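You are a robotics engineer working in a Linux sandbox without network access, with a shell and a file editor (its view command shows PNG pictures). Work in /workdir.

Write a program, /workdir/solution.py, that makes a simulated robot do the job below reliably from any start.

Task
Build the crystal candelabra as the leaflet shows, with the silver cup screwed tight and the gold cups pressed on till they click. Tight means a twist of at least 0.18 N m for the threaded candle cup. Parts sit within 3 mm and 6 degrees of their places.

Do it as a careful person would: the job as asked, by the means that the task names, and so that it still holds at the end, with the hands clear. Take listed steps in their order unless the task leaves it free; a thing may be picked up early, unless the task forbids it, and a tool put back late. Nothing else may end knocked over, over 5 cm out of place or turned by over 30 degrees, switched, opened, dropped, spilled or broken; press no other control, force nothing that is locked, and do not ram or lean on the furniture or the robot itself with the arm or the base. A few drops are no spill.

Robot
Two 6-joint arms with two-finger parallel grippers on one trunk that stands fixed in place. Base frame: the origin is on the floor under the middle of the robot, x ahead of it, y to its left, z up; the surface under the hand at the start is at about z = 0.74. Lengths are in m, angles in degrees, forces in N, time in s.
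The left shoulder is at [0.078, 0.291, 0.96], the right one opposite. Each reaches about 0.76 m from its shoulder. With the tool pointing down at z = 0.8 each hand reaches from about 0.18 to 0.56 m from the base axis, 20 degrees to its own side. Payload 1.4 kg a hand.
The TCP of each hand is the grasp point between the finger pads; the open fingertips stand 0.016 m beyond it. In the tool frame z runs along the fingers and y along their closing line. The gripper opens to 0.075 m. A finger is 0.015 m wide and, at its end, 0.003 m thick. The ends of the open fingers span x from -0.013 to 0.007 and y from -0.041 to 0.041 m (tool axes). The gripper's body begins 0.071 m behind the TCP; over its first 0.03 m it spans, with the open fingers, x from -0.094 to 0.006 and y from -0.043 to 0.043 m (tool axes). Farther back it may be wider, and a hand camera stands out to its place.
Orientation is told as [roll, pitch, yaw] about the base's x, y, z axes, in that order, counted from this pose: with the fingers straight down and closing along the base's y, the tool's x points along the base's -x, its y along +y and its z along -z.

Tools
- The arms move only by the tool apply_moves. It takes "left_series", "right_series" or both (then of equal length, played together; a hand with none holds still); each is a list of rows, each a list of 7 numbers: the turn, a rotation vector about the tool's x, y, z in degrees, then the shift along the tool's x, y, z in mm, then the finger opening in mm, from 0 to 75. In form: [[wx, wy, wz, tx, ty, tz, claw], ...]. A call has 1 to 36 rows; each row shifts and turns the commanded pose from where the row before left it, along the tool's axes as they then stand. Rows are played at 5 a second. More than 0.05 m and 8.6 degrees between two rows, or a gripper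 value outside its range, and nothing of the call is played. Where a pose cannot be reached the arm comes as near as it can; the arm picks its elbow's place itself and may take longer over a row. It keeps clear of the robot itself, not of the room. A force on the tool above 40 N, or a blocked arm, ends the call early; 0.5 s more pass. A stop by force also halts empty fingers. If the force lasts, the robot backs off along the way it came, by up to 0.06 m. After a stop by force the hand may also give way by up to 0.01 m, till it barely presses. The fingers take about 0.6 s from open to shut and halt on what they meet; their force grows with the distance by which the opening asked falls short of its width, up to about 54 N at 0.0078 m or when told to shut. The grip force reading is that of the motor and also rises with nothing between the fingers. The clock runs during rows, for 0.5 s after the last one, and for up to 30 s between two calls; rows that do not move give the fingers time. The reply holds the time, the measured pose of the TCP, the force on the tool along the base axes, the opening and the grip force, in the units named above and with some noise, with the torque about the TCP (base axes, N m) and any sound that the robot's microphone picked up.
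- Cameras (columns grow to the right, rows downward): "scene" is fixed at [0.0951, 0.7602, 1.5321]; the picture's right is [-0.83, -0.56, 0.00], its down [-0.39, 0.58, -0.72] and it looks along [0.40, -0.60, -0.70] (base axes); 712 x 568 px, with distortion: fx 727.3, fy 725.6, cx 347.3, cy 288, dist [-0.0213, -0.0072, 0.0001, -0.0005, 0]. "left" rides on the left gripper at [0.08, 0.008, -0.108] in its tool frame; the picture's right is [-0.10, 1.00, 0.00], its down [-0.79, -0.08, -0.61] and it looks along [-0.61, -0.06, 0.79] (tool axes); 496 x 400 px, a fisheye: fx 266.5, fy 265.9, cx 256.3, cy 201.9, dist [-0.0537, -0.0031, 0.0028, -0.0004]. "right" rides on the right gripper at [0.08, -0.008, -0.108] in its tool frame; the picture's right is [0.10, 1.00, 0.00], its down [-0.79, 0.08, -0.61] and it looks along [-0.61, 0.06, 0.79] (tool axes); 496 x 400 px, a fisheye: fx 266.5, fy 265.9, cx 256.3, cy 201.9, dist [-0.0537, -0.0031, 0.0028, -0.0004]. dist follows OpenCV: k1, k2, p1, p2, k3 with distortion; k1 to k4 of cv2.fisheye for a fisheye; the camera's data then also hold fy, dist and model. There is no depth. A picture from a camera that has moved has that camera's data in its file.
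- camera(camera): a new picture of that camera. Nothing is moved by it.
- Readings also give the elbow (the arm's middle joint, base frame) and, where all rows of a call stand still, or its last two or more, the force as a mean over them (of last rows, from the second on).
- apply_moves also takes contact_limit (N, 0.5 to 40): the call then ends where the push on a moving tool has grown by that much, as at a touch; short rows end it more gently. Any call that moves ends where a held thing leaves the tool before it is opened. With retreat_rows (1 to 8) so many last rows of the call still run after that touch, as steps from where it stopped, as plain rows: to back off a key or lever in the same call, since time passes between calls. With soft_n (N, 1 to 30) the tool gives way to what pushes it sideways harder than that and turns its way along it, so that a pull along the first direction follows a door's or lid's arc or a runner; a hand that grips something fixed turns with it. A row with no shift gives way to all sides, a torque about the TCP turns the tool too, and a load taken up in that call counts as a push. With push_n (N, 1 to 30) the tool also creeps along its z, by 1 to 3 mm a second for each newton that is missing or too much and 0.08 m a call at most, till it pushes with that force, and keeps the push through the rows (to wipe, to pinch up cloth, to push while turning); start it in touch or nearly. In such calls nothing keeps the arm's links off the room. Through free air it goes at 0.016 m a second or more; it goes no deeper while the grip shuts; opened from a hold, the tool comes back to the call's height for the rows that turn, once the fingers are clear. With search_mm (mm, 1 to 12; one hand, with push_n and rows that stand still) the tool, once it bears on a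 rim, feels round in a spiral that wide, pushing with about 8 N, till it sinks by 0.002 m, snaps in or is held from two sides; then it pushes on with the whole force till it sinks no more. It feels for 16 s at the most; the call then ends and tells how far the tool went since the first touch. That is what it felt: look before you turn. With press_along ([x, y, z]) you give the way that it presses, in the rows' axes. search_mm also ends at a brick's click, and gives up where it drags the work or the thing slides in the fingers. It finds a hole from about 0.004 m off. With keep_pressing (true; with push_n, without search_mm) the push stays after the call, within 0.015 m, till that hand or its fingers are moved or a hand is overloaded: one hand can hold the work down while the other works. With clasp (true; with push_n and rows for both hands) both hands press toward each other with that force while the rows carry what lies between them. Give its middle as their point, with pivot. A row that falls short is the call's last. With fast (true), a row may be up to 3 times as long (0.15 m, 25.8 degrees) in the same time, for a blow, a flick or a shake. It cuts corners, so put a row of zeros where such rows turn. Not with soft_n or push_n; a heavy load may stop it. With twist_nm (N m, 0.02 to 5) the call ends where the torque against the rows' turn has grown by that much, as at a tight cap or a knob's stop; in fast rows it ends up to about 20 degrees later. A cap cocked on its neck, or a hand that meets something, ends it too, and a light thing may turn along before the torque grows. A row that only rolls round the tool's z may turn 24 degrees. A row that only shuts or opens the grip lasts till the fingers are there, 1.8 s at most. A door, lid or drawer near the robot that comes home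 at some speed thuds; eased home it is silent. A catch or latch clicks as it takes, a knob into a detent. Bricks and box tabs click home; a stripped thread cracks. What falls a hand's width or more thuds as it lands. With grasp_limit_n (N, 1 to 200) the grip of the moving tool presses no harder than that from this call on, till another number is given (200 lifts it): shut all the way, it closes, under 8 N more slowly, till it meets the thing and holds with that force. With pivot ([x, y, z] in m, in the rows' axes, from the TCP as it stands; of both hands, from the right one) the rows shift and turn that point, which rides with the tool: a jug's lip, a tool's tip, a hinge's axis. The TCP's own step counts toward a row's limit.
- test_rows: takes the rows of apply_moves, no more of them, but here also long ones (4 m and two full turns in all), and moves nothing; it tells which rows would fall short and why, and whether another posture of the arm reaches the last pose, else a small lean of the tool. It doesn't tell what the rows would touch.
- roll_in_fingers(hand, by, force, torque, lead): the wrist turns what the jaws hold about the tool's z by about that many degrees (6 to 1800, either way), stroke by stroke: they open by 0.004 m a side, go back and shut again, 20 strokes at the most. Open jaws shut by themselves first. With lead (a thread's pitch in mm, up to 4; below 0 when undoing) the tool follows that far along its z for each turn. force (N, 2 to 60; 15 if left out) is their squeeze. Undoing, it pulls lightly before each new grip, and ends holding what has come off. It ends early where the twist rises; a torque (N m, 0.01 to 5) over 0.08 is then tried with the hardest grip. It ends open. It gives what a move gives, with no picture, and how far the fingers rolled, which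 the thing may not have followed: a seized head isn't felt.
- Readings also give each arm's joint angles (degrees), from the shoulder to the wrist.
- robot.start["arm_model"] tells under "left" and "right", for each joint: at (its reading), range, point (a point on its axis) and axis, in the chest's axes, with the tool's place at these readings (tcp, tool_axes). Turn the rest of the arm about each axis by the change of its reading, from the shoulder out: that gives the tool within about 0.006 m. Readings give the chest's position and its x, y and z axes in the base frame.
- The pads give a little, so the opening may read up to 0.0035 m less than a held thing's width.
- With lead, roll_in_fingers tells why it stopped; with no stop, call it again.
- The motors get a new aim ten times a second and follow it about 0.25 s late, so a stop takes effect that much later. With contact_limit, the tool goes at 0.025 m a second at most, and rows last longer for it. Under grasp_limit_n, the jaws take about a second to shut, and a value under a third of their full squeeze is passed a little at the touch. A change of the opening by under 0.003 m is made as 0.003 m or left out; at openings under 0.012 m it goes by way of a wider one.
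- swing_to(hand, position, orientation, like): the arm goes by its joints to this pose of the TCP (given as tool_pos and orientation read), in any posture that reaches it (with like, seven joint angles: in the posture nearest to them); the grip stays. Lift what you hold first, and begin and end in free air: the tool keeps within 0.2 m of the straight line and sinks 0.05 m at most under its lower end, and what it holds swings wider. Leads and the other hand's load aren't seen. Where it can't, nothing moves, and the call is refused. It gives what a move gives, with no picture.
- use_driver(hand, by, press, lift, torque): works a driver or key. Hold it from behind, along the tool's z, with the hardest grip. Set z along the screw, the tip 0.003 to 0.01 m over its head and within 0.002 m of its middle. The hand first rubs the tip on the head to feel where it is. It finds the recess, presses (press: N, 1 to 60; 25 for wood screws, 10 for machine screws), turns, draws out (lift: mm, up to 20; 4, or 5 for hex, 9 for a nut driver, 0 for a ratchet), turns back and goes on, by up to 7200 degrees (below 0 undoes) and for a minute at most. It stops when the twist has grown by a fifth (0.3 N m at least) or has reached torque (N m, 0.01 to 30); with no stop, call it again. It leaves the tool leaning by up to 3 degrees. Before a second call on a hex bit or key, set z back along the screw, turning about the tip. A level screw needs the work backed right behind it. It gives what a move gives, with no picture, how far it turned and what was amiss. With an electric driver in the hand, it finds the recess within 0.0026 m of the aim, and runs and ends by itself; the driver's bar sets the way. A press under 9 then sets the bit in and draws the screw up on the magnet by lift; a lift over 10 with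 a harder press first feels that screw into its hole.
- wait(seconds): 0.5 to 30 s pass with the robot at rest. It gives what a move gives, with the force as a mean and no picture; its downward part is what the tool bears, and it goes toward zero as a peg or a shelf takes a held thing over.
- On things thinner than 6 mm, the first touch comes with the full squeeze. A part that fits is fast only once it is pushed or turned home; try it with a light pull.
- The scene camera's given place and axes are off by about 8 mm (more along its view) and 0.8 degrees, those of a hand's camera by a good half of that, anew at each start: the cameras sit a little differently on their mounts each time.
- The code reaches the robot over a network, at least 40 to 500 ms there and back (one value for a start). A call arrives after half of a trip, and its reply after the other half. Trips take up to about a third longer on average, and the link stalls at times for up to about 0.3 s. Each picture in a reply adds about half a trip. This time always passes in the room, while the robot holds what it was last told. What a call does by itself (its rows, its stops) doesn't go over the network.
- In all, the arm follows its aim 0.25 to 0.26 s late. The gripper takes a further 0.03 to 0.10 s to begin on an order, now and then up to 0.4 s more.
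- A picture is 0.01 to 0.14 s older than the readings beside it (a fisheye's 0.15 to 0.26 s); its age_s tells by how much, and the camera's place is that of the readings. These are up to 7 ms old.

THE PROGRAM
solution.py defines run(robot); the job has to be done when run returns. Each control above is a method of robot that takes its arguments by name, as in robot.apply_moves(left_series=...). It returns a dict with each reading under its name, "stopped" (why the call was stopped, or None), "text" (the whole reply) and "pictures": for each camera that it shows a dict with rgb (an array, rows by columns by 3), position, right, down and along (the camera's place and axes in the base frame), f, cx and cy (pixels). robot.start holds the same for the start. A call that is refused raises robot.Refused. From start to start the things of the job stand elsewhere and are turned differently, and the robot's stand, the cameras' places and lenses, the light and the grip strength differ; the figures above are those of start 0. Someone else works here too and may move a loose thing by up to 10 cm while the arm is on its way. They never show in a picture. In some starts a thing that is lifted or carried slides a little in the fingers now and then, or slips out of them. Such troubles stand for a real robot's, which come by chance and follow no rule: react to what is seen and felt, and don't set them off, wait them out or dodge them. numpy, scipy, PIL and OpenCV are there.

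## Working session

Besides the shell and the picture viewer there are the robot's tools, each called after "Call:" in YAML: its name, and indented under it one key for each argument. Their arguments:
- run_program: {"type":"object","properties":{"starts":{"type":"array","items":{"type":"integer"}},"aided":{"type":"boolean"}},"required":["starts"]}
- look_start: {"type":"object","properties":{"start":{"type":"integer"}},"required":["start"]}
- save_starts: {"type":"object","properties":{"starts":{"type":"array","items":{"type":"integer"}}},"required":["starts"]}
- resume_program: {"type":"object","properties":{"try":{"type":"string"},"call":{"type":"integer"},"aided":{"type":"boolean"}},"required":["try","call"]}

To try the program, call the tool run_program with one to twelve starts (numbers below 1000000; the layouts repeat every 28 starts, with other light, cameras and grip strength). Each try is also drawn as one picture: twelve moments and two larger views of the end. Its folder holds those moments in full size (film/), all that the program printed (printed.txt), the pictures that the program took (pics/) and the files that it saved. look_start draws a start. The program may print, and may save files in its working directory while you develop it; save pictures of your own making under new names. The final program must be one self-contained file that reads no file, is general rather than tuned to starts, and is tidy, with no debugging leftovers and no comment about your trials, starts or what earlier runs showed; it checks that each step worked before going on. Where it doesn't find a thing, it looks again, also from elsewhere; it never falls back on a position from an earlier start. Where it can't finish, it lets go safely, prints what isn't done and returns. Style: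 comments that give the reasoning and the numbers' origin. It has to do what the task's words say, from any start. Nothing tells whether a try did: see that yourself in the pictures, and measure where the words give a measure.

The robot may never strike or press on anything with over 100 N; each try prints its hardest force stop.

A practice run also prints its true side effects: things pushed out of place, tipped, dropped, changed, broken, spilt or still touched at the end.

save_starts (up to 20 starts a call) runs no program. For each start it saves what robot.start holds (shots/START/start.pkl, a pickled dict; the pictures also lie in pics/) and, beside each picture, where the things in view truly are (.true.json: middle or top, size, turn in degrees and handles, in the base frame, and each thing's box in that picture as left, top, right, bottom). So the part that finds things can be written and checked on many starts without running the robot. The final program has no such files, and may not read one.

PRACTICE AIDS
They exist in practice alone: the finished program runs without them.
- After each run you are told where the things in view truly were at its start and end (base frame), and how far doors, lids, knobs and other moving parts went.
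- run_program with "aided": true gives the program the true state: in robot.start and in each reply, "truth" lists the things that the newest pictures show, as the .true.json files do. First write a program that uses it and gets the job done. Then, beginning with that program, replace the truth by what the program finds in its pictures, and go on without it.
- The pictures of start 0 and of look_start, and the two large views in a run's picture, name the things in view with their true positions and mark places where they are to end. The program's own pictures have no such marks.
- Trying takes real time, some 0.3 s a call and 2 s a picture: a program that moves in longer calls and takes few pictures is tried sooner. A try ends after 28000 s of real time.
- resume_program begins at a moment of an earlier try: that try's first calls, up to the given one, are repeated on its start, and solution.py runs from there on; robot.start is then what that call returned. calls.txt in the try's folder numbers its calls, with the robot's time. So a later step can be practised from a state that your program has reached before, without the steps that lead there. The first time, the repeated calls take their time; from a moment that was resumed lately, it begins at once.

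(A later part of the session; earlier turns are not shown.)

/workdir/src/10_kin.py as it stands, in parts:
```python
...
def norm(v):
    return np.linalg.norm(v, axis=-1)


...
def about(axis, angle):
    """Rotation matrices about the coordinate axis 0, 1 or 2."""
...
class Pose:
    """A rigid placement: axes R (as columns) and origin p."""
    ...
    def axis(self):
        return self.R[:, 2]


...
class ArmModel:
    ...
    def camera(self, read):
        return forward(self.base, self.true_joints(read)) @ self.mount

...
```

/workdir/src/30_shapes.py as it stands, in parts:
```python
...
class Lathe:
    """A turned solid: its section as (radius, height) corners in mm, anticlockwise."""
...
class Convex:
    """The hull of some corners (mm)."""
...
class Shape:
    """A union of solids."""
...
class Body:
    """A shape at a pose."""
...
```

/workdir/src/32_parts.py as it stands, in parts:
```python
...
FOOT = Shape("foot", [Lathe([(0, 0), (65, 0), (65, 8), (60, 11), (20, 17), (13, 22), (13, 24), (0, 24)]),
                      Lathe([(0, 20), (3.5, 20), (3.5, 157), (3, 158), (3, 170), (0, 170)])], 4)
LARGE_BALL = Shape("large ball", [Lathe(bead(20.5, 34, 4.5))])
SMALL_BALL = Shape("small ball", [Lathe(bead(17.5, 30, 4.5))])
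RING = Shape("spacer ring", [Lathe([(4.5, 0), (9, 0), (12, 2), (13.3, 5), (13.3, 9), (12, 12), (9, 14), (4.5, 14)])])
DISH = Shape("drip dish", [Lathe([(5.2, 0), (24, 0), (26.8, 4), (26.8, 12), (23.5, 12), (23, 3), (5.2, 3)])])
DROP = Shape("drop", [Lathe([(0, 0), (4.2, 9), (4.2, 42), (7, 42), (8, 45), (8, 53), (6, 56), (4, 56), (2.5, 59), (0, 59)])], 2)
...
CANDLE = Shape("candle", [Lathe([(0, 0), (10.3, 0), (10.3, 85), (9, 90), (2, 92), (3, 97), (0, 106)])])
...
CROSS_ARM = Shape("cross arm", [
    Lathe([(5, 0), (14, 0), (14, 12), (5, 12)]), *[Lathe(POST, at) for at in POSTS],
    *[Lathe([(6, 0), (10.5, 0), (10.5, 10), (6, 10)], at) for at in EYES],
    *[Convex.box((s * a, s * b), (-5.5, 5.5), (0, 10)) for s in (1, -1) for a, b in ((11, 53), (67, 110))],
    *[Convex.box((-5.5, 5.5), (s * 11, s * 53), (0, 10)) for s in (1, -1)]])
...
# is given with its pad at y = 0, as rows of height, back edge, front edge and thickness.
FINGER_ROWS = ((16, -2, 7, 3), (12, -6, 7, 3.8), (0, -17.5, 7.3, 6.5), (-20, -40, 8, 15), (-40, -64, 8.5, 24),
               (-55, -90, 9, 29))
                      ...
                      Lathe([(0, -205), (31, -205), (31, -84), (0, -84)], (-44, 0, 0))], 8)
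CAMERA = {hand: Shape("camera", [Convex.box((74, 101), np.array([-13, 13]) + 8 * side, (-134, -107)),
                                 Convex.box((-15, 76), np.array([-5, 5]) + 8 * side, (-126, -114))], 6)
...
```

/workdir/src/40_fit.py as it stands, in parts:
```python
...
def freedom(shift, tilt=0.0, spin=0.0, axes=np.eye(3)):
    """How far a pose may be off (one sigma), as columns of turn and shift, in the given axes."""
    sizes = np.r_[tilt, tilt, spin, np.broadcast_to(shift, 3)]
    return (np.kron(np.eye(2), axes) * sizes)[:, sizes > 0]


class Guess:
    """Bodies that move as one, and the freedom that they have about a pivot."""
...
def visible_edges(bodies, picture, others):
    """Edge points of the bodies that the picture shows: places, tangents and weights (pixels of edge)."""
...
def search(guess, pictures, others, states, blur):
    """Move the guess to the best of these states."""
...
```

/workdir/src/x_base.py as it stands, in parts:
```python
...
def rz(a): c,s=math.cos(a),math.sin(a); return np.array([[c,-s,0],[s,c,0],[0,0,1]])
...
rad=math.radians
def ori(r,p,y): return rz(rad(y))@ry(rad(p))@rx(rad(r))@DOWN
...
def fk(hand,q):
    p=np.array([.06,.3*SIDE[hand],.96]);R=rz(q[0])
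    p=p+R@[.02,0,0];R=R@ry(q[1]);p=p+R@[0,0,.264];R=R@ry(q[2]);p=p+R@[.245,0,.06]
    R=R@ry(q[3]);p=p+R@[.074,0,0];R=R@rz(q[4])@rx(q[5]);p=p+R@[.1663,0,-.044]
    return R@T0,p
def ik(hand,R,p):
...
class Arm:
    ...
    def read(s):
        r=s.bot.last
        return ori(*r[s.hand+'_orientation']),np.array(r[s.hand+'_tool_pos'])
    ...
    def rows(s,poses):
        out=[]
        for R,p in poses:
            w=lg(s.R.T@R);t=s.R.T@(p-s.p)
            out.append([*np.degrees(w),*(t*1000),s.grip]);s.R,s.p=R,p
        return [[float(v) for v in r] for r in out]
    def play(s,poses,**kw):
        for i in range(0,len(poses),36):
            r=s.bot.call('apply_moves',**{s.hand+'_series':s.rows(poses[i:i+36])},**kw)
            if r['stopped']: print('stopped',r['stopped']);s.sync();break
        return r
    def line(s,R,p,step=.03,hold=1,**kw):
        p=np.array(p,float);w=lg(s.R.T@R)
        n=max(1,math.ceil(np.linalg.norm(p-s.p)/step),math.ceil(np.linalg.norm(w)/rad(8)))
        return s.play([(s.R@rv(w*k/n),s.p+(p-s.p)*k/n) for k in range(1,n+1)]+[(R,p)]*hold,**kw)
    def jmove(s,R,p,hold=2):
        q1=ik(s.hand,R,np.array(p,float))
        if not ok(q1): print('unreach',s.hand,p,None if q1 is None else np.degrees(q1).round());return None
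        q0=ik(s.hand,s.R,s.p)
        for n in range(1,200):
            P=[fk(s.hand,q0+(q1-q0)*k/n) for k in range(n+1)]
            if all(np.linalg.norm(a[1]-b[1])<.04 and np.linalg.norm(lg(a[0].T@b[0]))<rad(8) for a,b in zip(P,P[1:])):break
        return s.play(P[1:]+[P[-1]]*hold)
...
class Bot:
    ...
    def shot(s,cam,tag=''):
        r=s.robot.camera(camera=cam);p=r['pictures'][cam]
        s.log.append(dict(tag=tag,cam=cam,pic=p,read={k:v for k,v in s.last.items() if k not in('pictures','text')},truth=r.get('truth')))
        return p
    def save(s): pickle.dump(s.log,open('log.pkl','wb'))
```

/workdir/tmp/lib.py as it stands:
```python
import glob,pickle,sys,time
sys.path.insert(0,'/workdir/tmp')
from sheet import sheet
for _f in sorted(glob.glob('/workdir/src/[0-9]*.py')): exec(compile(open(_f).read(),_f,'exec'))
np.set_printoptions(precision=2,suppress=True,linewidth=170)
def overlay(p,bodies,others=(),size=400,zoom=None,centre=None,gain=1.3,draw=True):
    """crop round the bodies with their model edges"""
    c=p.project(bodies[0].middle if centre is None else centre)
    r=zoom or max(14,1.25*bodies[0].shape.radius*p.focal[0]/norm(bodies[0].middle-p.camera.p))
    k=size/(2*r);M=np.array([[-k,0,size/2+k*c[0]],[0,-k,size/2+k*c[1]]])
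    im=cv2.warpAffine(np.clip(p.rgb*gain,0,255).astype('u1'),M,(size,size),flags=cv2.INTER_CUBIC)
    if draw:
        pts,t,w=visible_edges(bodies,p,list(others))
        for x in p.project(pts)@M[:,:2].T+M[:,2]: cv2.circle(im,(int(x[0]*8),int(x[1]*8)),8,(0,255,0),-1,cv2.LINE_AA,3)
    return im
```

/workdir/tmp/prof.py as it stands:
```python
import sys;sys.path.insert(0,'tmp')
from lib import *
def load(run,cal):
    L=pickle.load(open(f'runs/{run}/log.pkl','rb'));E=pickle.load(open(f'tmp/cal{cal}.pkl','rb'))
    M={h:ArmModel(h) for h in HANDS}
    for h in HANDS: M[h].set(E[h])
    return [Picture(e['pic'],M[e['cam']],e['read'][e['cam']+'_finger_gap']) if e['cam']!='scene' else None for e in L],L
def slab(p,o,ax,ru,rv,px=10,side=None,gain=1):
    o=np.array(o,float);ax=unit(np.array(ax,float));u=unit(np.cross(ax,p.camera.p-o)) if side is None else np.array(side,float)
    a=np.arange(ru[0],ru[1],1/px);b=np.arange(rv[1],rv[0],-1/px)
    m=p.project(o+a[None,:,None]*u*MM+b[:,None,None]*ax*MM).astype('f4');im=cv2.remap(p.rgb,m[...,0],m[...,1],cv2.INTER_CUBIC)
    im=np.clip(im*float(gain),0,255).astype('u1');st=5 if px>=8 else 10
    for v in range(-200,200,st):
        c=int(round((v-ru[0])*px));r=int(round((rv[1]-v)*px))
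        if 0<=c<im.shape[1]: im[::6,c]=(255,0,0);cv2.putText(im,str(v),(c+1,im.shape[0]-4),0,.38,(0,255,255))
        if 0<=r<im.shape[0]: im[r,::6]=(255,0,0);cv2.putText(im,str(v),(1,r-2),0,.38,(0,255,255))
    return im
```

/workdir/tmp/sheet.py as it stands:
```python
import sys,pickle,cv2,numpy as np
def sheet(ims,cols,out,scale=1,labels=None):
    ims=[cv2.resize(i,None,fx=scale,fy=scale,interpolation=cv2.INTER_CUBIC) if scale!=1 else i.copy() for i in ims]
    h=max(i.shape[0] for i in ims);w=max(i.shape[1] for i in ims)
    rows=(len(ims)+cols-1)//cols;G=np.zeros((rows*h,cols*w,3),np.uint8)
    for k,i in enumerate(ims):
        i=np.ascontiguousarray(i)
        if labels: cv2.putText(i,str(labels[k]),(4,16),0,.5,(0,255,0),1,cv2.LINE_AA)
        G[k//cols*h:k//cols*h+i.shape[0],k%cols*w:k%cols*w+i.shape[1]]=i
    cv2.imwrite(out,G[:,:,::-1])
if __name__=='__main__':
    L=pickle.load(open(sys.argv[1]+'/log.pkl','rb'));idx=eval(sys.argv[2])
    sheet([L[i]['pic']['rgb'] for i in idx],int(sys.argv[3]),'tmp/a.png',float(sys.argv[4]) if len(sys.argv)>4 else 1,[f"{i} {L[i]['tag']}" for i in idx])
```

View /workdir/tmp/b.png

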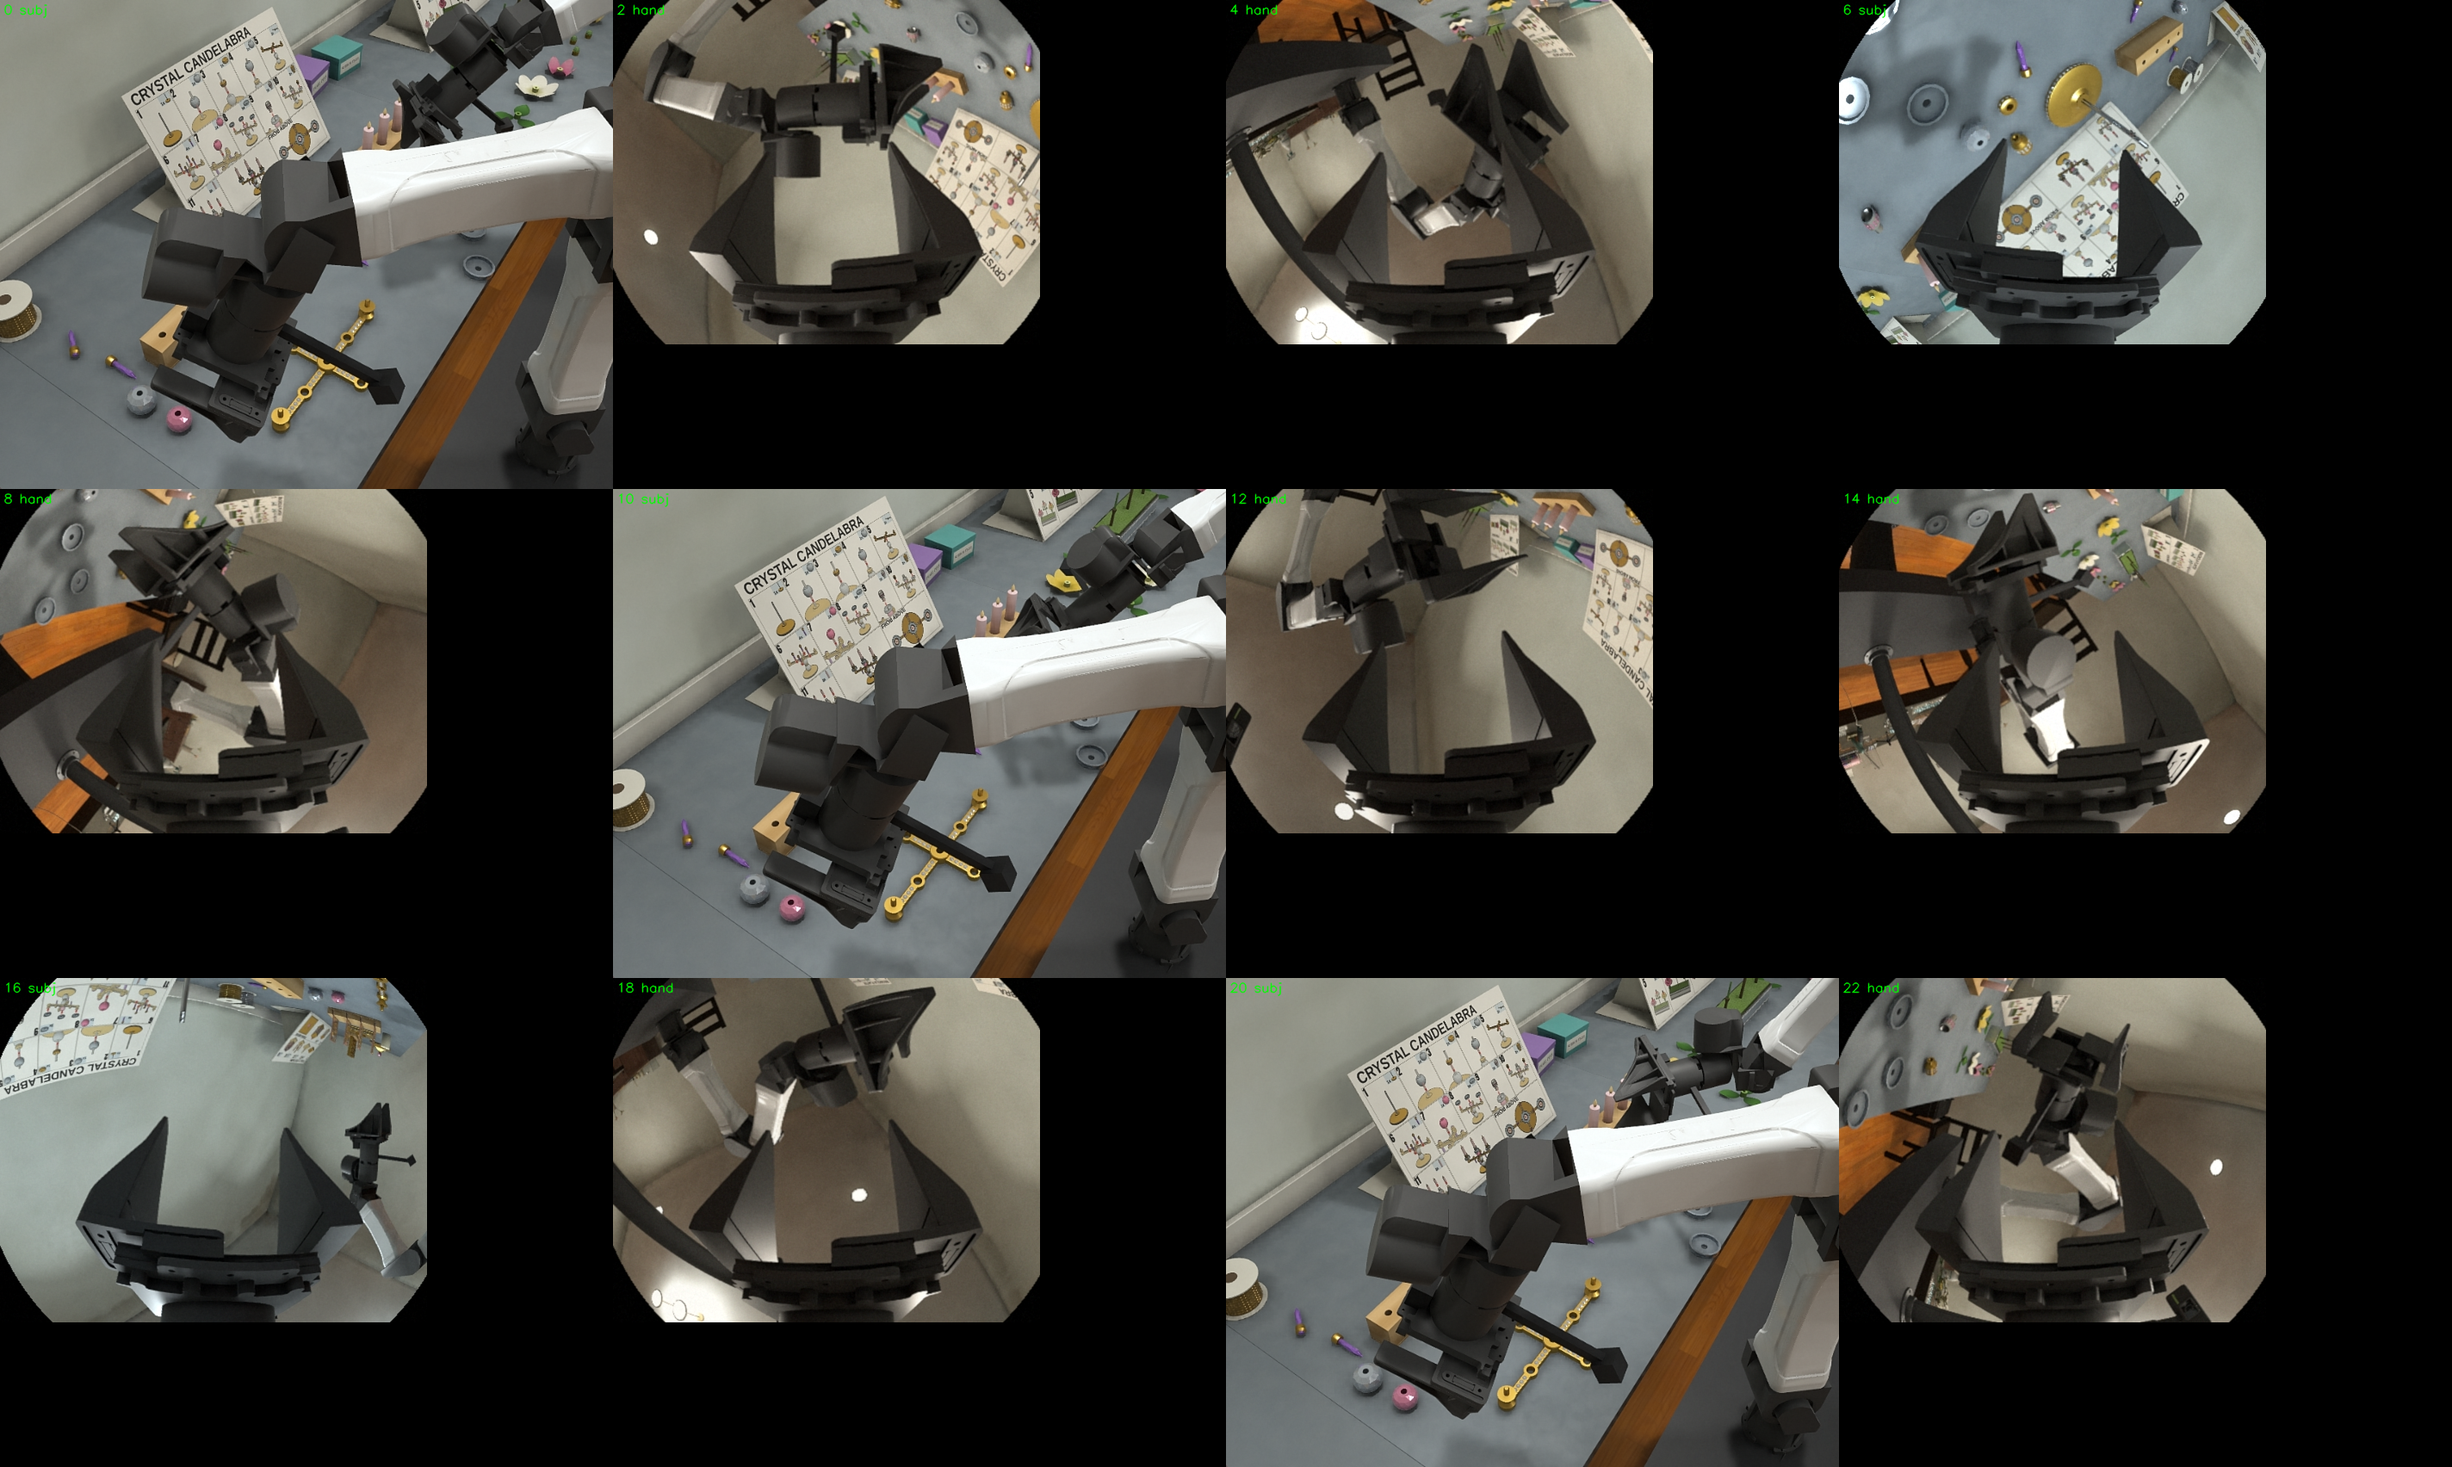

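```bash
cd /workdir && python3 - <<'EOF'
s=open('src/32_parts.py').read()
a=s.index('FINGER_ROWS =');b=s.index('CAMERA = ')
s=s[:a]+'''FINGER_ROWS = (((16, -2, 7, 3), (0, -17.5, 7.3, 6.5)), ((0, -17.5, 7.3, 6.5), (-40, -64, 8, 23), (-55, -90, 8, 29)),
               ((-55, -90, 8, 29), (-70, -90, 8, 29)))
FINGERS = [Shape("finger", [Convex([(x, s * y, z) for z, back, front, thick in rows for x in (back, front)
                                    for y in (0, thick)]) for rows in FINGER_ROWS], 5) for s in (1, -1)]
PALM = Shape("palm", [Convex.box((-95, 7), (-44, 44), (-88, -69)), Convex.box((-95, -35), (-44, 44), (-69, -56)),
                      Lathe([(0, -205), (31, -205), (31, -84), (0, -84)], (-44, 0, 0))], 8)
'''+s[b:]
open('src/32_parts.py','w').write(s)
EOF
cat >> tmp/prof.py <<'EOF'
NAMES={'candelabra foot':FOOT,'large crystal ball':LARGE_BALL,'spacer ring':RING,'cross arm':CROSS_ARM,'small crystal ball':SMALL_BALL,'drip dish':DISH,'taper candle':CANDLE,'crystal drop':DROP}
def truth_body(t):
    sh=NAMES.get(t['name'])
    if sh is None: return None
    R=about(2,t['yaw']*DEG)@about(1,t['tilt']*DEG)
    return Body(sh,Pose(R,np.array(t['centre'])-R@sh.middle))
def good_views(b,P,n=12):
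    sc=[(visible_edges([b],p,[])[2].sum()/norm(p.camera.p-b.middle),i) for i,p in enumerate(P) if p is not None]
    return [P[i] for s,i in sorted(sc)[::-1][:n] if s>0]
def grid(*ns): return np.stack(np.meshgrid(*[np.linspace(-2,2,n) if n>1 else [0.] for n in ns],indexing='ij'),-1).reshape(-1,len(ns))
EOF
cat > tmp/t.py <<'EOF'
from prof import *
s=int(sys.argv[1])
P,L=load(f'005_start{s}',s)
T={}
for e in L[-40:]+L[10:44]:
    for t in e['truth'] or []: T.setdefault((t['name'],tuple(np.round(np.array(t['centre'])/.01))),t)
ims=[]
for t in T.values():
    b=truth_body(t)
    if b is None: print(t);continue
    t0=time.time();V=good_views(b,P);t1=time.time();m0=b.middle
    if b.shape is DROP:
        g=Guess([b],freedom([5*MM,5*MM,1*MM],0,1.6));search(g,V,[],grid(7,7,1,25)[:,[3,0,1,2]],2)
    else:
        g=Guess([b],freedom([5*MM,5*MM,1*MM]));search(g,V,[],grid(11,11,1),1)
    t2=time.time()
    g=Guess([b],freedom(3*MM,0,3*DEG if b.shape in(DROP,CROSS_ARM) else 0));fit([g],V)
    print(b.shape.name,t['centre'],t['yaw'],round(math.degrees(math.atan2(b.pose.axis[1],b.pose.axis[0]))),(b.middle-m0)/MM,round(g.score,2),round(g.seen),'t %.2f %.2f %.2f'%(t1-t0,t2-t1,time.time()-t2))
    ims.append(overlay(V[0],[b],size=320))
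sheet(ims,6,'tmp/a.png')
EOF
python3 tmp/t.py 0
```

```text
foot [0.593, 0.098, 0.825] 177.0 0 [-1.72 -7.23 -4.33] 0.59 5735 t 0.19 0.34 0.14
large ball [0.558, 0.48, 0.757] 179.0 0 [ -6.79 -10.91  -2.84] 0.2 1075 t 0.06 0.32 0.06
spacer ring [0.503, -0.009, 0.747] 154.0 0 [-4.37 -6.67 -3.38] 0.36 981 t 0.05 0.15 0.05
large ball [0.494, -0.072, 0.757] -54.0 0 [-5.54 -6.27 -5.7 ] 0.36 1390 t 0.05 0.17 0.06
cross arm [0.375, 0.275, 0.761] -90.0 0 [-0.79 -4.34 -3.61] 0.52 12035 t 0.75 0.25 0.40
small ball [0.494, 0.473, 0.755] 12.0 0 [ 0.35 -6.88 -5.06] 0.6 969 t 0.05 0.02 0.05
drip dish [0.405, -0.082, 0.746] 130.0 0 [-5.68 -5.11 -3.03] 0.5 3605 t 0.08 0.17 0.09
drip dish [0.264, -0.048, 0.746] -59.0 0 [-5.16 -3.51 -0.53] 0.48 4169 t 0.06 0.07 0.09
drip dish [0.314, -0.134, 0.746] -173.0 0 [-6.31 -3.95 -1.3 ] 0.52 4911 t 0.06 0.08 0.10
candle [0.579, -0.202, 0.798] -92.0 0 [-5.49 -5.94  0.01] 0.35 2184 t 0.08 0.15 0.07
candle [0.577, -0.263, 0.798] -92.0 0 [-6.76 -7.08 -0.82] 0.35 2294 t 0.07 0.05 0.08
candle [0.574, -0.325, 0.798] -92.0 0 [-6.96 -6.89 -0.36] 0.37 2316 t 0.06 0.07 0.08
drop [0.505, 0.294, 0.746] -125.0 144 [-2.6  -4.06 -6.32] 0.37 1285 t 0.07 0.23 0.06
drop [0.456, 0.045, 0.746] 74.0 -16 [-2.58 -6.03 -4.65] 0.38 1405 t 0.06 0.28 0.06
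drop [0.727, 0.462, 0.746] -122.0 147 [ -8.7  -10.22  -4.5 ] 0.22 841 t 0.05 0.24 0.06
drop [0.627, 0.453, 0.746] 91.0 0 [-5.06 -8.21 -3.78] 0.35 969 t 0.05 0.13 0.07
{'name': 'threaded candle cup', 'centre': [0.441, -0.282, 0.754], 'size': [0.029, 0.029, 0.041], 'yaw': -45.0, 'tilt': 90, 'foot_top_z': [0.74, 0.769]}
```

View /workdir/tmp/a.png

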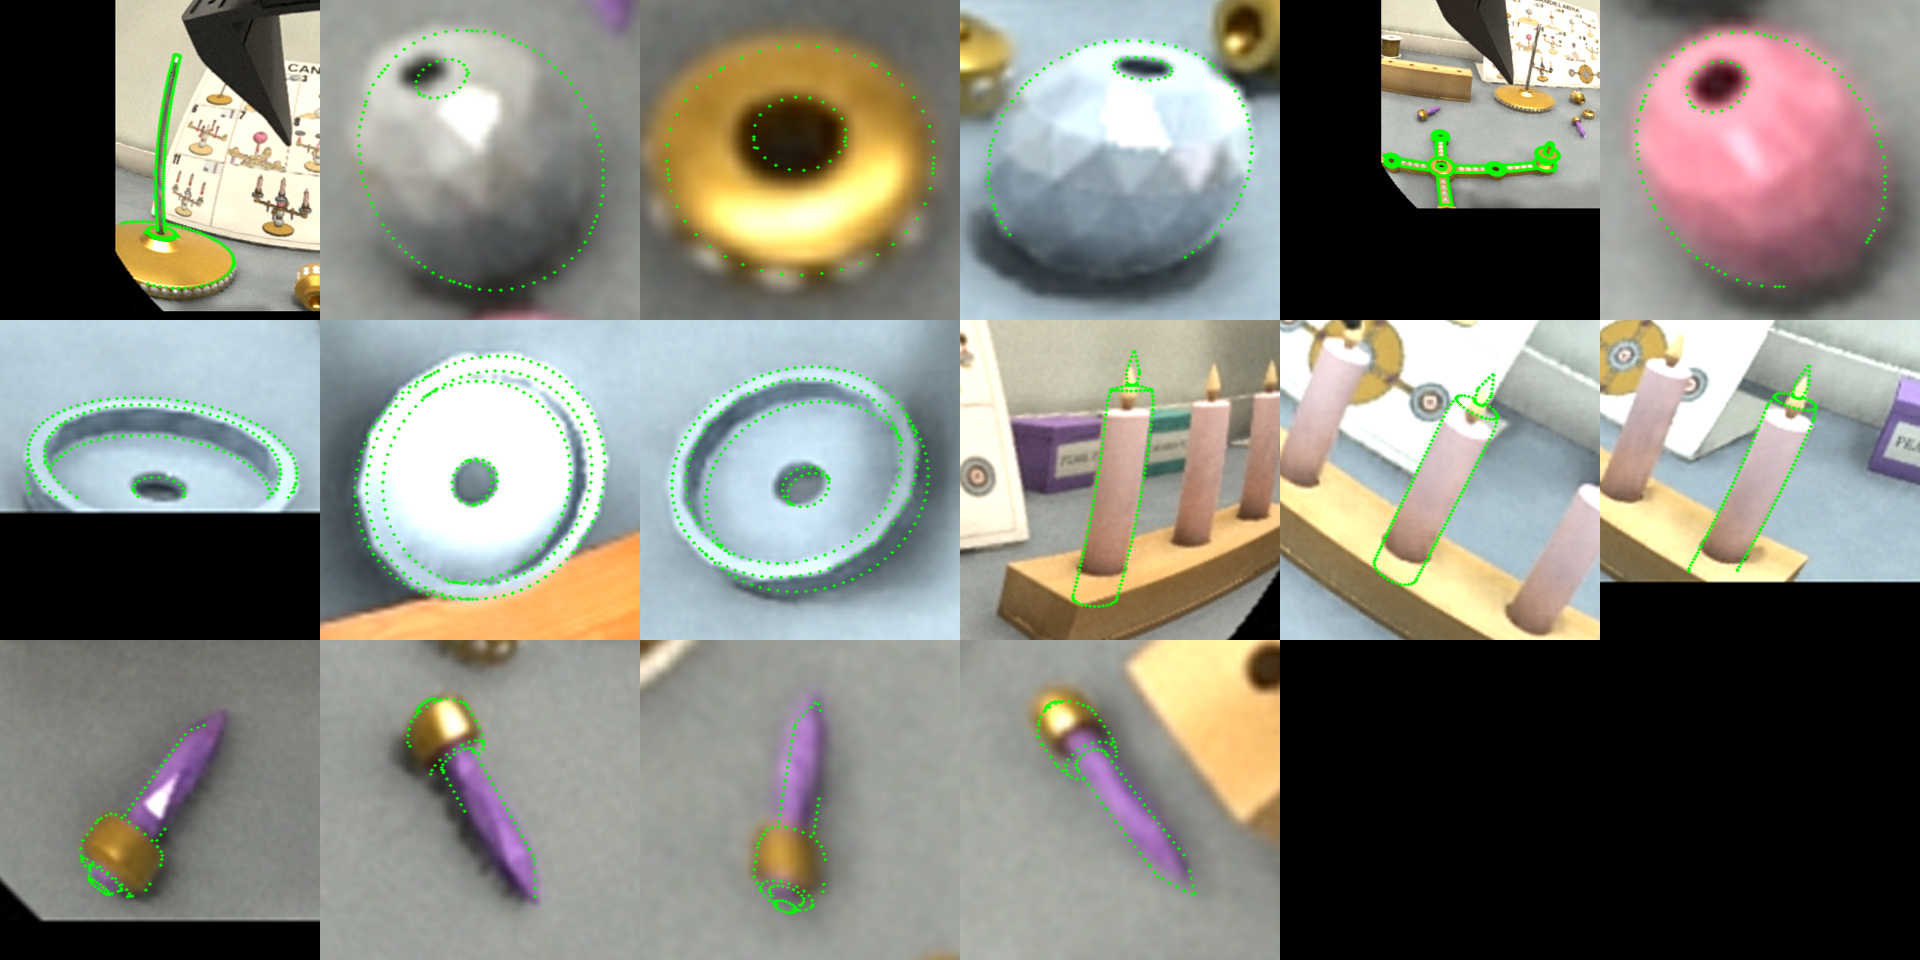

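```bash
cd /workdir && cat > tmp/e5.py <<'EOF'
def run(robot):
    import os
    print(os.path.exists('/workdir/tmp/cal0.pkl'),os.getcwd())
    b=Bot(robot);L,Rr=b.arm['left'],b.arm['right']
    L.jmove(ori(0,-20,20),[.33,.5,1.0])
    a=Rr;a.jmove(ori(0,-40,45),[.36,0,.97])
    q0=ik('right',a.R,a.p);log=[]
    def step(q,hold=1):
        r=a.play([fk('right',q)]*(1+hold));R,p=a.read()
        log.append((q.copy(),ik('right',R,p),a.q(),r['right_contact_force'],r['t']))
    q=q0.copy()
    for d in [.1]*6+[-.1]*10+[.1]*8+[-.5,.5,-.5,.5,1,-1,1,-1,0,0]:
        q+=np.radians(d)*np.array([1,1,1,2,2,2]);step(q)
    pickle.dump(log,open('fr.pkl','wb'))
    # nearness of the hands
    for name,oR,oL,gR,gL in (('face',ori(0,-70,70),ori(0,-70,-70)@rz(rad(90)),29,50),('right angle',ori(0,-60,45),ori(0,-60,-45)@rz(rad(60)),29,50)):
        c=np.array([.38,0,.98]);Rr.grip=gR;L.grip=gL
        Rr.jmove(oR,c);L.jmove(oL,c-oL[:,2]*.12)
        for d in (.08,.06,.05,.04,.03,.02):
            R0,p0=L.R,L.p;rows=L.rows([(oL,c-oL[:,2]*d)]);L.R,L.p=R0,p0
            print(name,d,robot.test_rows(left_series=rows)['text'][:300])
            r=L.line(oL,c-oL[:,2]*d,step=.01,contact_limit=10)
            print('   ',np.round((L.read()[1]-L.p)*1000,1),r['stopped'],r['left_contact_force'])
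            if r['stopped']: print(r['text']);break
        b.shot('left');b.shot('right')
        L.line(oL,c-oL[:,2]*.12)
    b.save()
EOF
cat src/x_base.py tmp/e5.py > solution.py; cat runs/005_start0/calls.txt | tail -3
```

```text
179 291.5 s camera
180 295.9 s apply_moves
181 296.1 s camera
```

Call:
run_program:
  starts: [0]

```text
start 0: the program ran to its end; ended at 88 s after 70 calls; force stops 0; side effects: none; picture: runs/007_start0/film.png
truly, at the start (base frame, m): candelabra foot middle [0.593, 0.098, 0.825], turned 177.0 degrees; large crystal ball middle [0.558, 0.48, 0.757], turned 179.0 degrees; spacer ring middle [0.503, -0.009, 0.747], turned 154.0 degrees; large crystal ball middle [0.494, -0.072, 0.757], turned -54.0 degrees; cross arm middle [0.375, 0.275, 0.761], turned -90.0 degrees; small crystal ball middle [0.494, 0.473, 0.755], turned 12.0 degrees; drip dish middle [0.405, -0.082, 0.746], turned 130.0 degrees; drip dish middle [0.264, -0.048, 0.746], turned -59.0 degrees; drip dish middle [0.314, -0.134, 0.746], turned -173.0 degrees; taper candle middle [0.579, -0.202, 0.798], turned -92.0 degrees; taper candle middle [0.577, -0.263, 0.798], turned -92.0 degrees; taper candle middle [0.574, -0.325, 0.798], turned -92.0 degrees; crystal drop middle [0.505, 0.294, 0.746], turned -125.0 degrees; crystal drop middle [0.456, 0.045, 0.746], turned 74.0 degrees; crystal drop middle [0.727, 0.462, 0.746], turned -122.0 degrees; crystal drop middle [0.627, 0.453, 0.746], turned 91.0 degrees
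truly, at the end (base frame, m): candelabra foot middle [0.593, 0.098, 0.825], turned 177.0 degrees; large crystal ball middle [0.558, 0.48, 0.757], turned 179.0 degrees; spacer ring middle [0.503, -0.009, 0.747], turned 154.0 degrees; large crystal ball middle [0.494, -0.072, 0.757], turned -54.0 degrees; cross arm middle [0.375, 0.275, 0.761], turned -90.0 degrees; small crystal ball middle [0.494, 0.473, 0.755], turned 12.0 degrees; drip dish middle [0.405, -0.082, 0.746], turned 130.0 degrees; drip dish middle [0.264, -0.048, 0.746], turned -59.0 degrees; drip dish middle [0.314, -0.134, 0.746], turned -173.0 degrees; taper candle middle [0.579, -0.202, 0.798], turned -92.0 degrees; taper candle middle [0.577, -0.263, 0.798], turned -92.0 degrees; taper candle middle [0.574, -0.325, 0.798], turned -92.0 degrees; crystal drop middle [0.505, 0.294, 0.746], turned -125.0 degrees; crystal drop middle [0.456, 0.045, 0.746], turned 74.0 degrees; crystal drop middle [0.727, 0.462, 0.746], turned -122.0 degrees; crystal drop middle [0.627, 0.453, 0.746], turned 91.0 degrees
True /workdir/runs/007_start0
face 0.08 every row is in reach
    [-2. -0. -2.] None [-1.4, 0.8, -0.6]
face 0.06 every row is in reach
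    [-1.3  0.  -2.7] None [-1.2, 0.9, 0.1]
face 0.05 every row is in reach
    [-1.9 -0.5 -1.4] None [-1.8, 0.9, -0.2]
face 0.04 every row is in reach
    [-1.7  0.1 -1.7] None [-0.8, 1.1, -1.5]
face 0.03 every row is in reach
    [-1.3  0.2 -1.4] None [-1.3, 0.9, -0.1]
face 0.02 every row is in reach
    [ 1.1  1.8 -0.3] None [-1.0, 4.6, 0.6]
right angle 0.08 every row is in reach
    [-1.7  1.6 -2. ] None [-2.3, 0.5, -1.0]
right angle 0.06 every row is in reach
    [-1.2  0.9 -2.2] None [-0.5, -0.3, 1.5]
right angle 0.05 every row is in reach
    [-0.5  2.7 -3.2] None [-0.6, 1.2, -0.2]
right angle 0.04 every row is in reach
    [-0.6  2.9 -2.4] None [-3.8, 5.1, 0.5]
right angle 0.03 every row is in reach
    [-1.1  3.6 -2.4] None [-7.3, 5.0, 4.1]
right angle 0.02 every row is in reach
stopped stopped in row 2 (left hand): the force on the tool changed by as much as was asked (hand on the other arm); the commanded pose now lies on the row's line, as far along as the tool got
    [0. 0. 0.] stopped in row 2 (left hand): the force on the tool changed by as much as was asked (hand on the other arm); the commanded pose now lies on the row's line, as far along as the tool got [0.3, 0.0, 0.2]
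t: 85.7
left_tool_pos: [0.3637, 0.0224, 0.9883]
left_orientation: [55.0, -24.7, -116.9]
left_contact_force: [0.3, 0.0, 0.2]
left_ft_torque: [-0.01, -0.01, -0.02]
left_finger_gap: 0.05
left_grasp_force: 0.1
left_joint angles: [49.9, -8.0, 0.0, 132.5, -2.9, 95.7, -57.2]
left_elbow: [0.0489, 0.313, 1.2209]
right_tool_pos: [0.3894, -0.0183, 0.9725]
right_orientation: [-5.0, -58.0, 44.3]
right_contact_force: [0.9, -0.8, -0.2]
right_ft_torque: [-0.04, 0.0, -0.01]
right_finger_gap: 0.0292
right_grasp_force: 0.1
right_joint angles: [41.8, -0.8, 0.0, 124.9, -2.2, 92.9, -1.3]
right_elbow: [0.0721, -0.2891, 1.2239]
left joints allow a turn about the tool's z of: [60.0, -180.0]
chest position: [0.0001, 0.0001, 0.96]
chest axes: [[1.0, 0.0, 0.0], [0.0, 1.0, 0.0], [0.0, 0.0, 1.0]]
stopped in row 2 (left hand): the force on the tool changed by as much as was asked (hand on the other arm); the commanded pose now lies on the row's line, as far along as the tool got
```

```bash
cd /workdir && python3 tmp/sheet.py runs/007_start0 'range(4)' 4 && python3 - <<'EOF'
import pickle,numpy as np
np.set_printoptions(precision=2,suppress=True,linewidth=170)
L=pickle.load(open('runs/007_start0/fr.pkl','rb'));q0=L[0][0]
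for q,r,j,f,t in L: print(np.degrees(q-q0)[0].round(1),np.degrees(r-q),f,t)
EOF
```

```text
0.0 [ 0.01 -0.02  0.37 -0.15 -0.09  0.04] [1.1, 0.9, 0.3] 7.3
0.1 [-0.02 -0.06  0.23 -0.17 -0.04 -0.1 ] [-0.6, -0.9, -1.5] 8.5
0.2 [ 0.11 -0.05 -0.01 -0.15 -0.26 -0.28] [-0.4, -1.7, -0.5] 9.7
0.3 [ 0.   -0.15  0.03 -0.29 -0.11 -0.41] [1.3, 1.2, 0.3] 10.9
0.4 [ 0.01 -0.13  0.06 -0.15  0.04 -0.28] [-1.6, -1.6, -1.5] 12.1
0.5 [-0.07 -0.11  0.27 -0.38  0.13 -0.47] [-1.6, -1.1, -0.3] 13.3
0.4 [ 0.07 -0.02  0.11 -0.2   0.04 -0.16] [0.5, 0.5, 0.1] 14.5
0.3 [-0.06 -0.05  0.44 -0.31  0.26  0.01] [1.9, 1.7, -0.1] 15.7
0.2 [ 0.03  0.09  0.09 -0.1   0.18  0.04] [-0.7, 0.3, -1.6] 16.9
0.1 [ 0.11  0.21 -0.08  0.17  0.05  0.15] [0.8, 0.1, 0.9] 18.1
0.0 [-0.    0.18 -0.02  0.13  0.25  0.11] [2.5, 2.3, 2.1] 19.2
-0.1 [0.06 0.24 0.02 0.04 0.16 0.04] [1.8, 1.3, 0.7] 20.4
-0.2 [-0.03  0.35 -0.1   0.35  0.38  0.1 ] [0.7, 0.5, -0.6] 21.6
-0.3 [0.   0.32 0.03 0.15 0.26 0.1 ] [-1.2, -0.1, -1.4] 22.9
-0.4 [0.07 0.2  0.12 0.07 0.18 0.04] [0.6, 1.1, 0.4] 24.1
-0.5 [0.1  0.1  0.11 0.08 0.06 0.05] [1.4, 1.8, 0.8] 25.3
-0.4 [ 0.08  0.02  0.05 -0.19 -0.13 -0.16] [0.2, 0.4, 0.0] 26.5
-0.3 [ 0.08  0.02 -0.06 -0.17 -0.23 -0.37] [-0.4, 0.5, 2.2] 27.7
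-0.2 [-0.03 -0.08  0.19 -0.31 -0.06 -0.43] [1.2, 0.8, 0.0] 28.9
-0.1 [-0.05 -0.12  0.24 -0.52 -0.04 -0.42] [0.1, 0.2, 1.5] 30.1
0.0 [-0.12  0.05 -0.05 -0.1   0.04 -0.37] [-1.2, -1.6, -1.4] 31.3
0.1 [ 0.11 -0.09  0.14 -0.26 -0.27 -0.31] [1.7, 1.5, 0.3] 32.5
0.2 [ 0.02 -0.22  0.29 -0.47 -0.1  -0.36] [0.3, 0.2, 0.1] 33.7
0.3 [-0.06 -0.04 -0.13 -0.03  0.07 -0.38] [-0.7, -1.4, -0.5] 34.9
-0.2 [-0.    0.11  0.13  0.26  0.    0.2 ] [-1.3, -0.8, -0.7] 36.1
0.3 [-0.02 -0.22  0.31 -0.49 -0.13 -0.27] [-1.2, -1.7, -1.8] 37.3
-0.2 [0.1  0.24 0.03 0.33 0.1  0.2 ] [-0.6, 0.3, -0.9] 38.5
0.3 [-0.04 -0.13  0.14 -0.51  0.05 -0.36] [0.7, 0.3, 0.9] 39.7
1.3 [-0.   -0.19  0.28 -0.56 -0.12 -0.17] [-2.0, -2.4, -0.1] 40.9
0.3 [ 0.18  0.05  0.49 -0.06 -0.15  0.29] [0.7, 0.9, -0.6] 42.0
1.3 [-0.06 -0.23  0.29 -0.49 -0.22 -0.46] [-0.2, -1.2, 0.6] 43.2
0.3 [-0.03  0.01  0.19  0.08  0.3  -0.03] [1.7, 0.7, 0.5] 44.5
0.3 [-0.01 -0.02  0.22  0.08  0.23  0.06] [1.6, 1.0, 1.3] 45.7
0.3 [-0.01 -0.02  0.22  0.08  0.23  0.06] [0.6, 0.7, 0.7] 46.9
```

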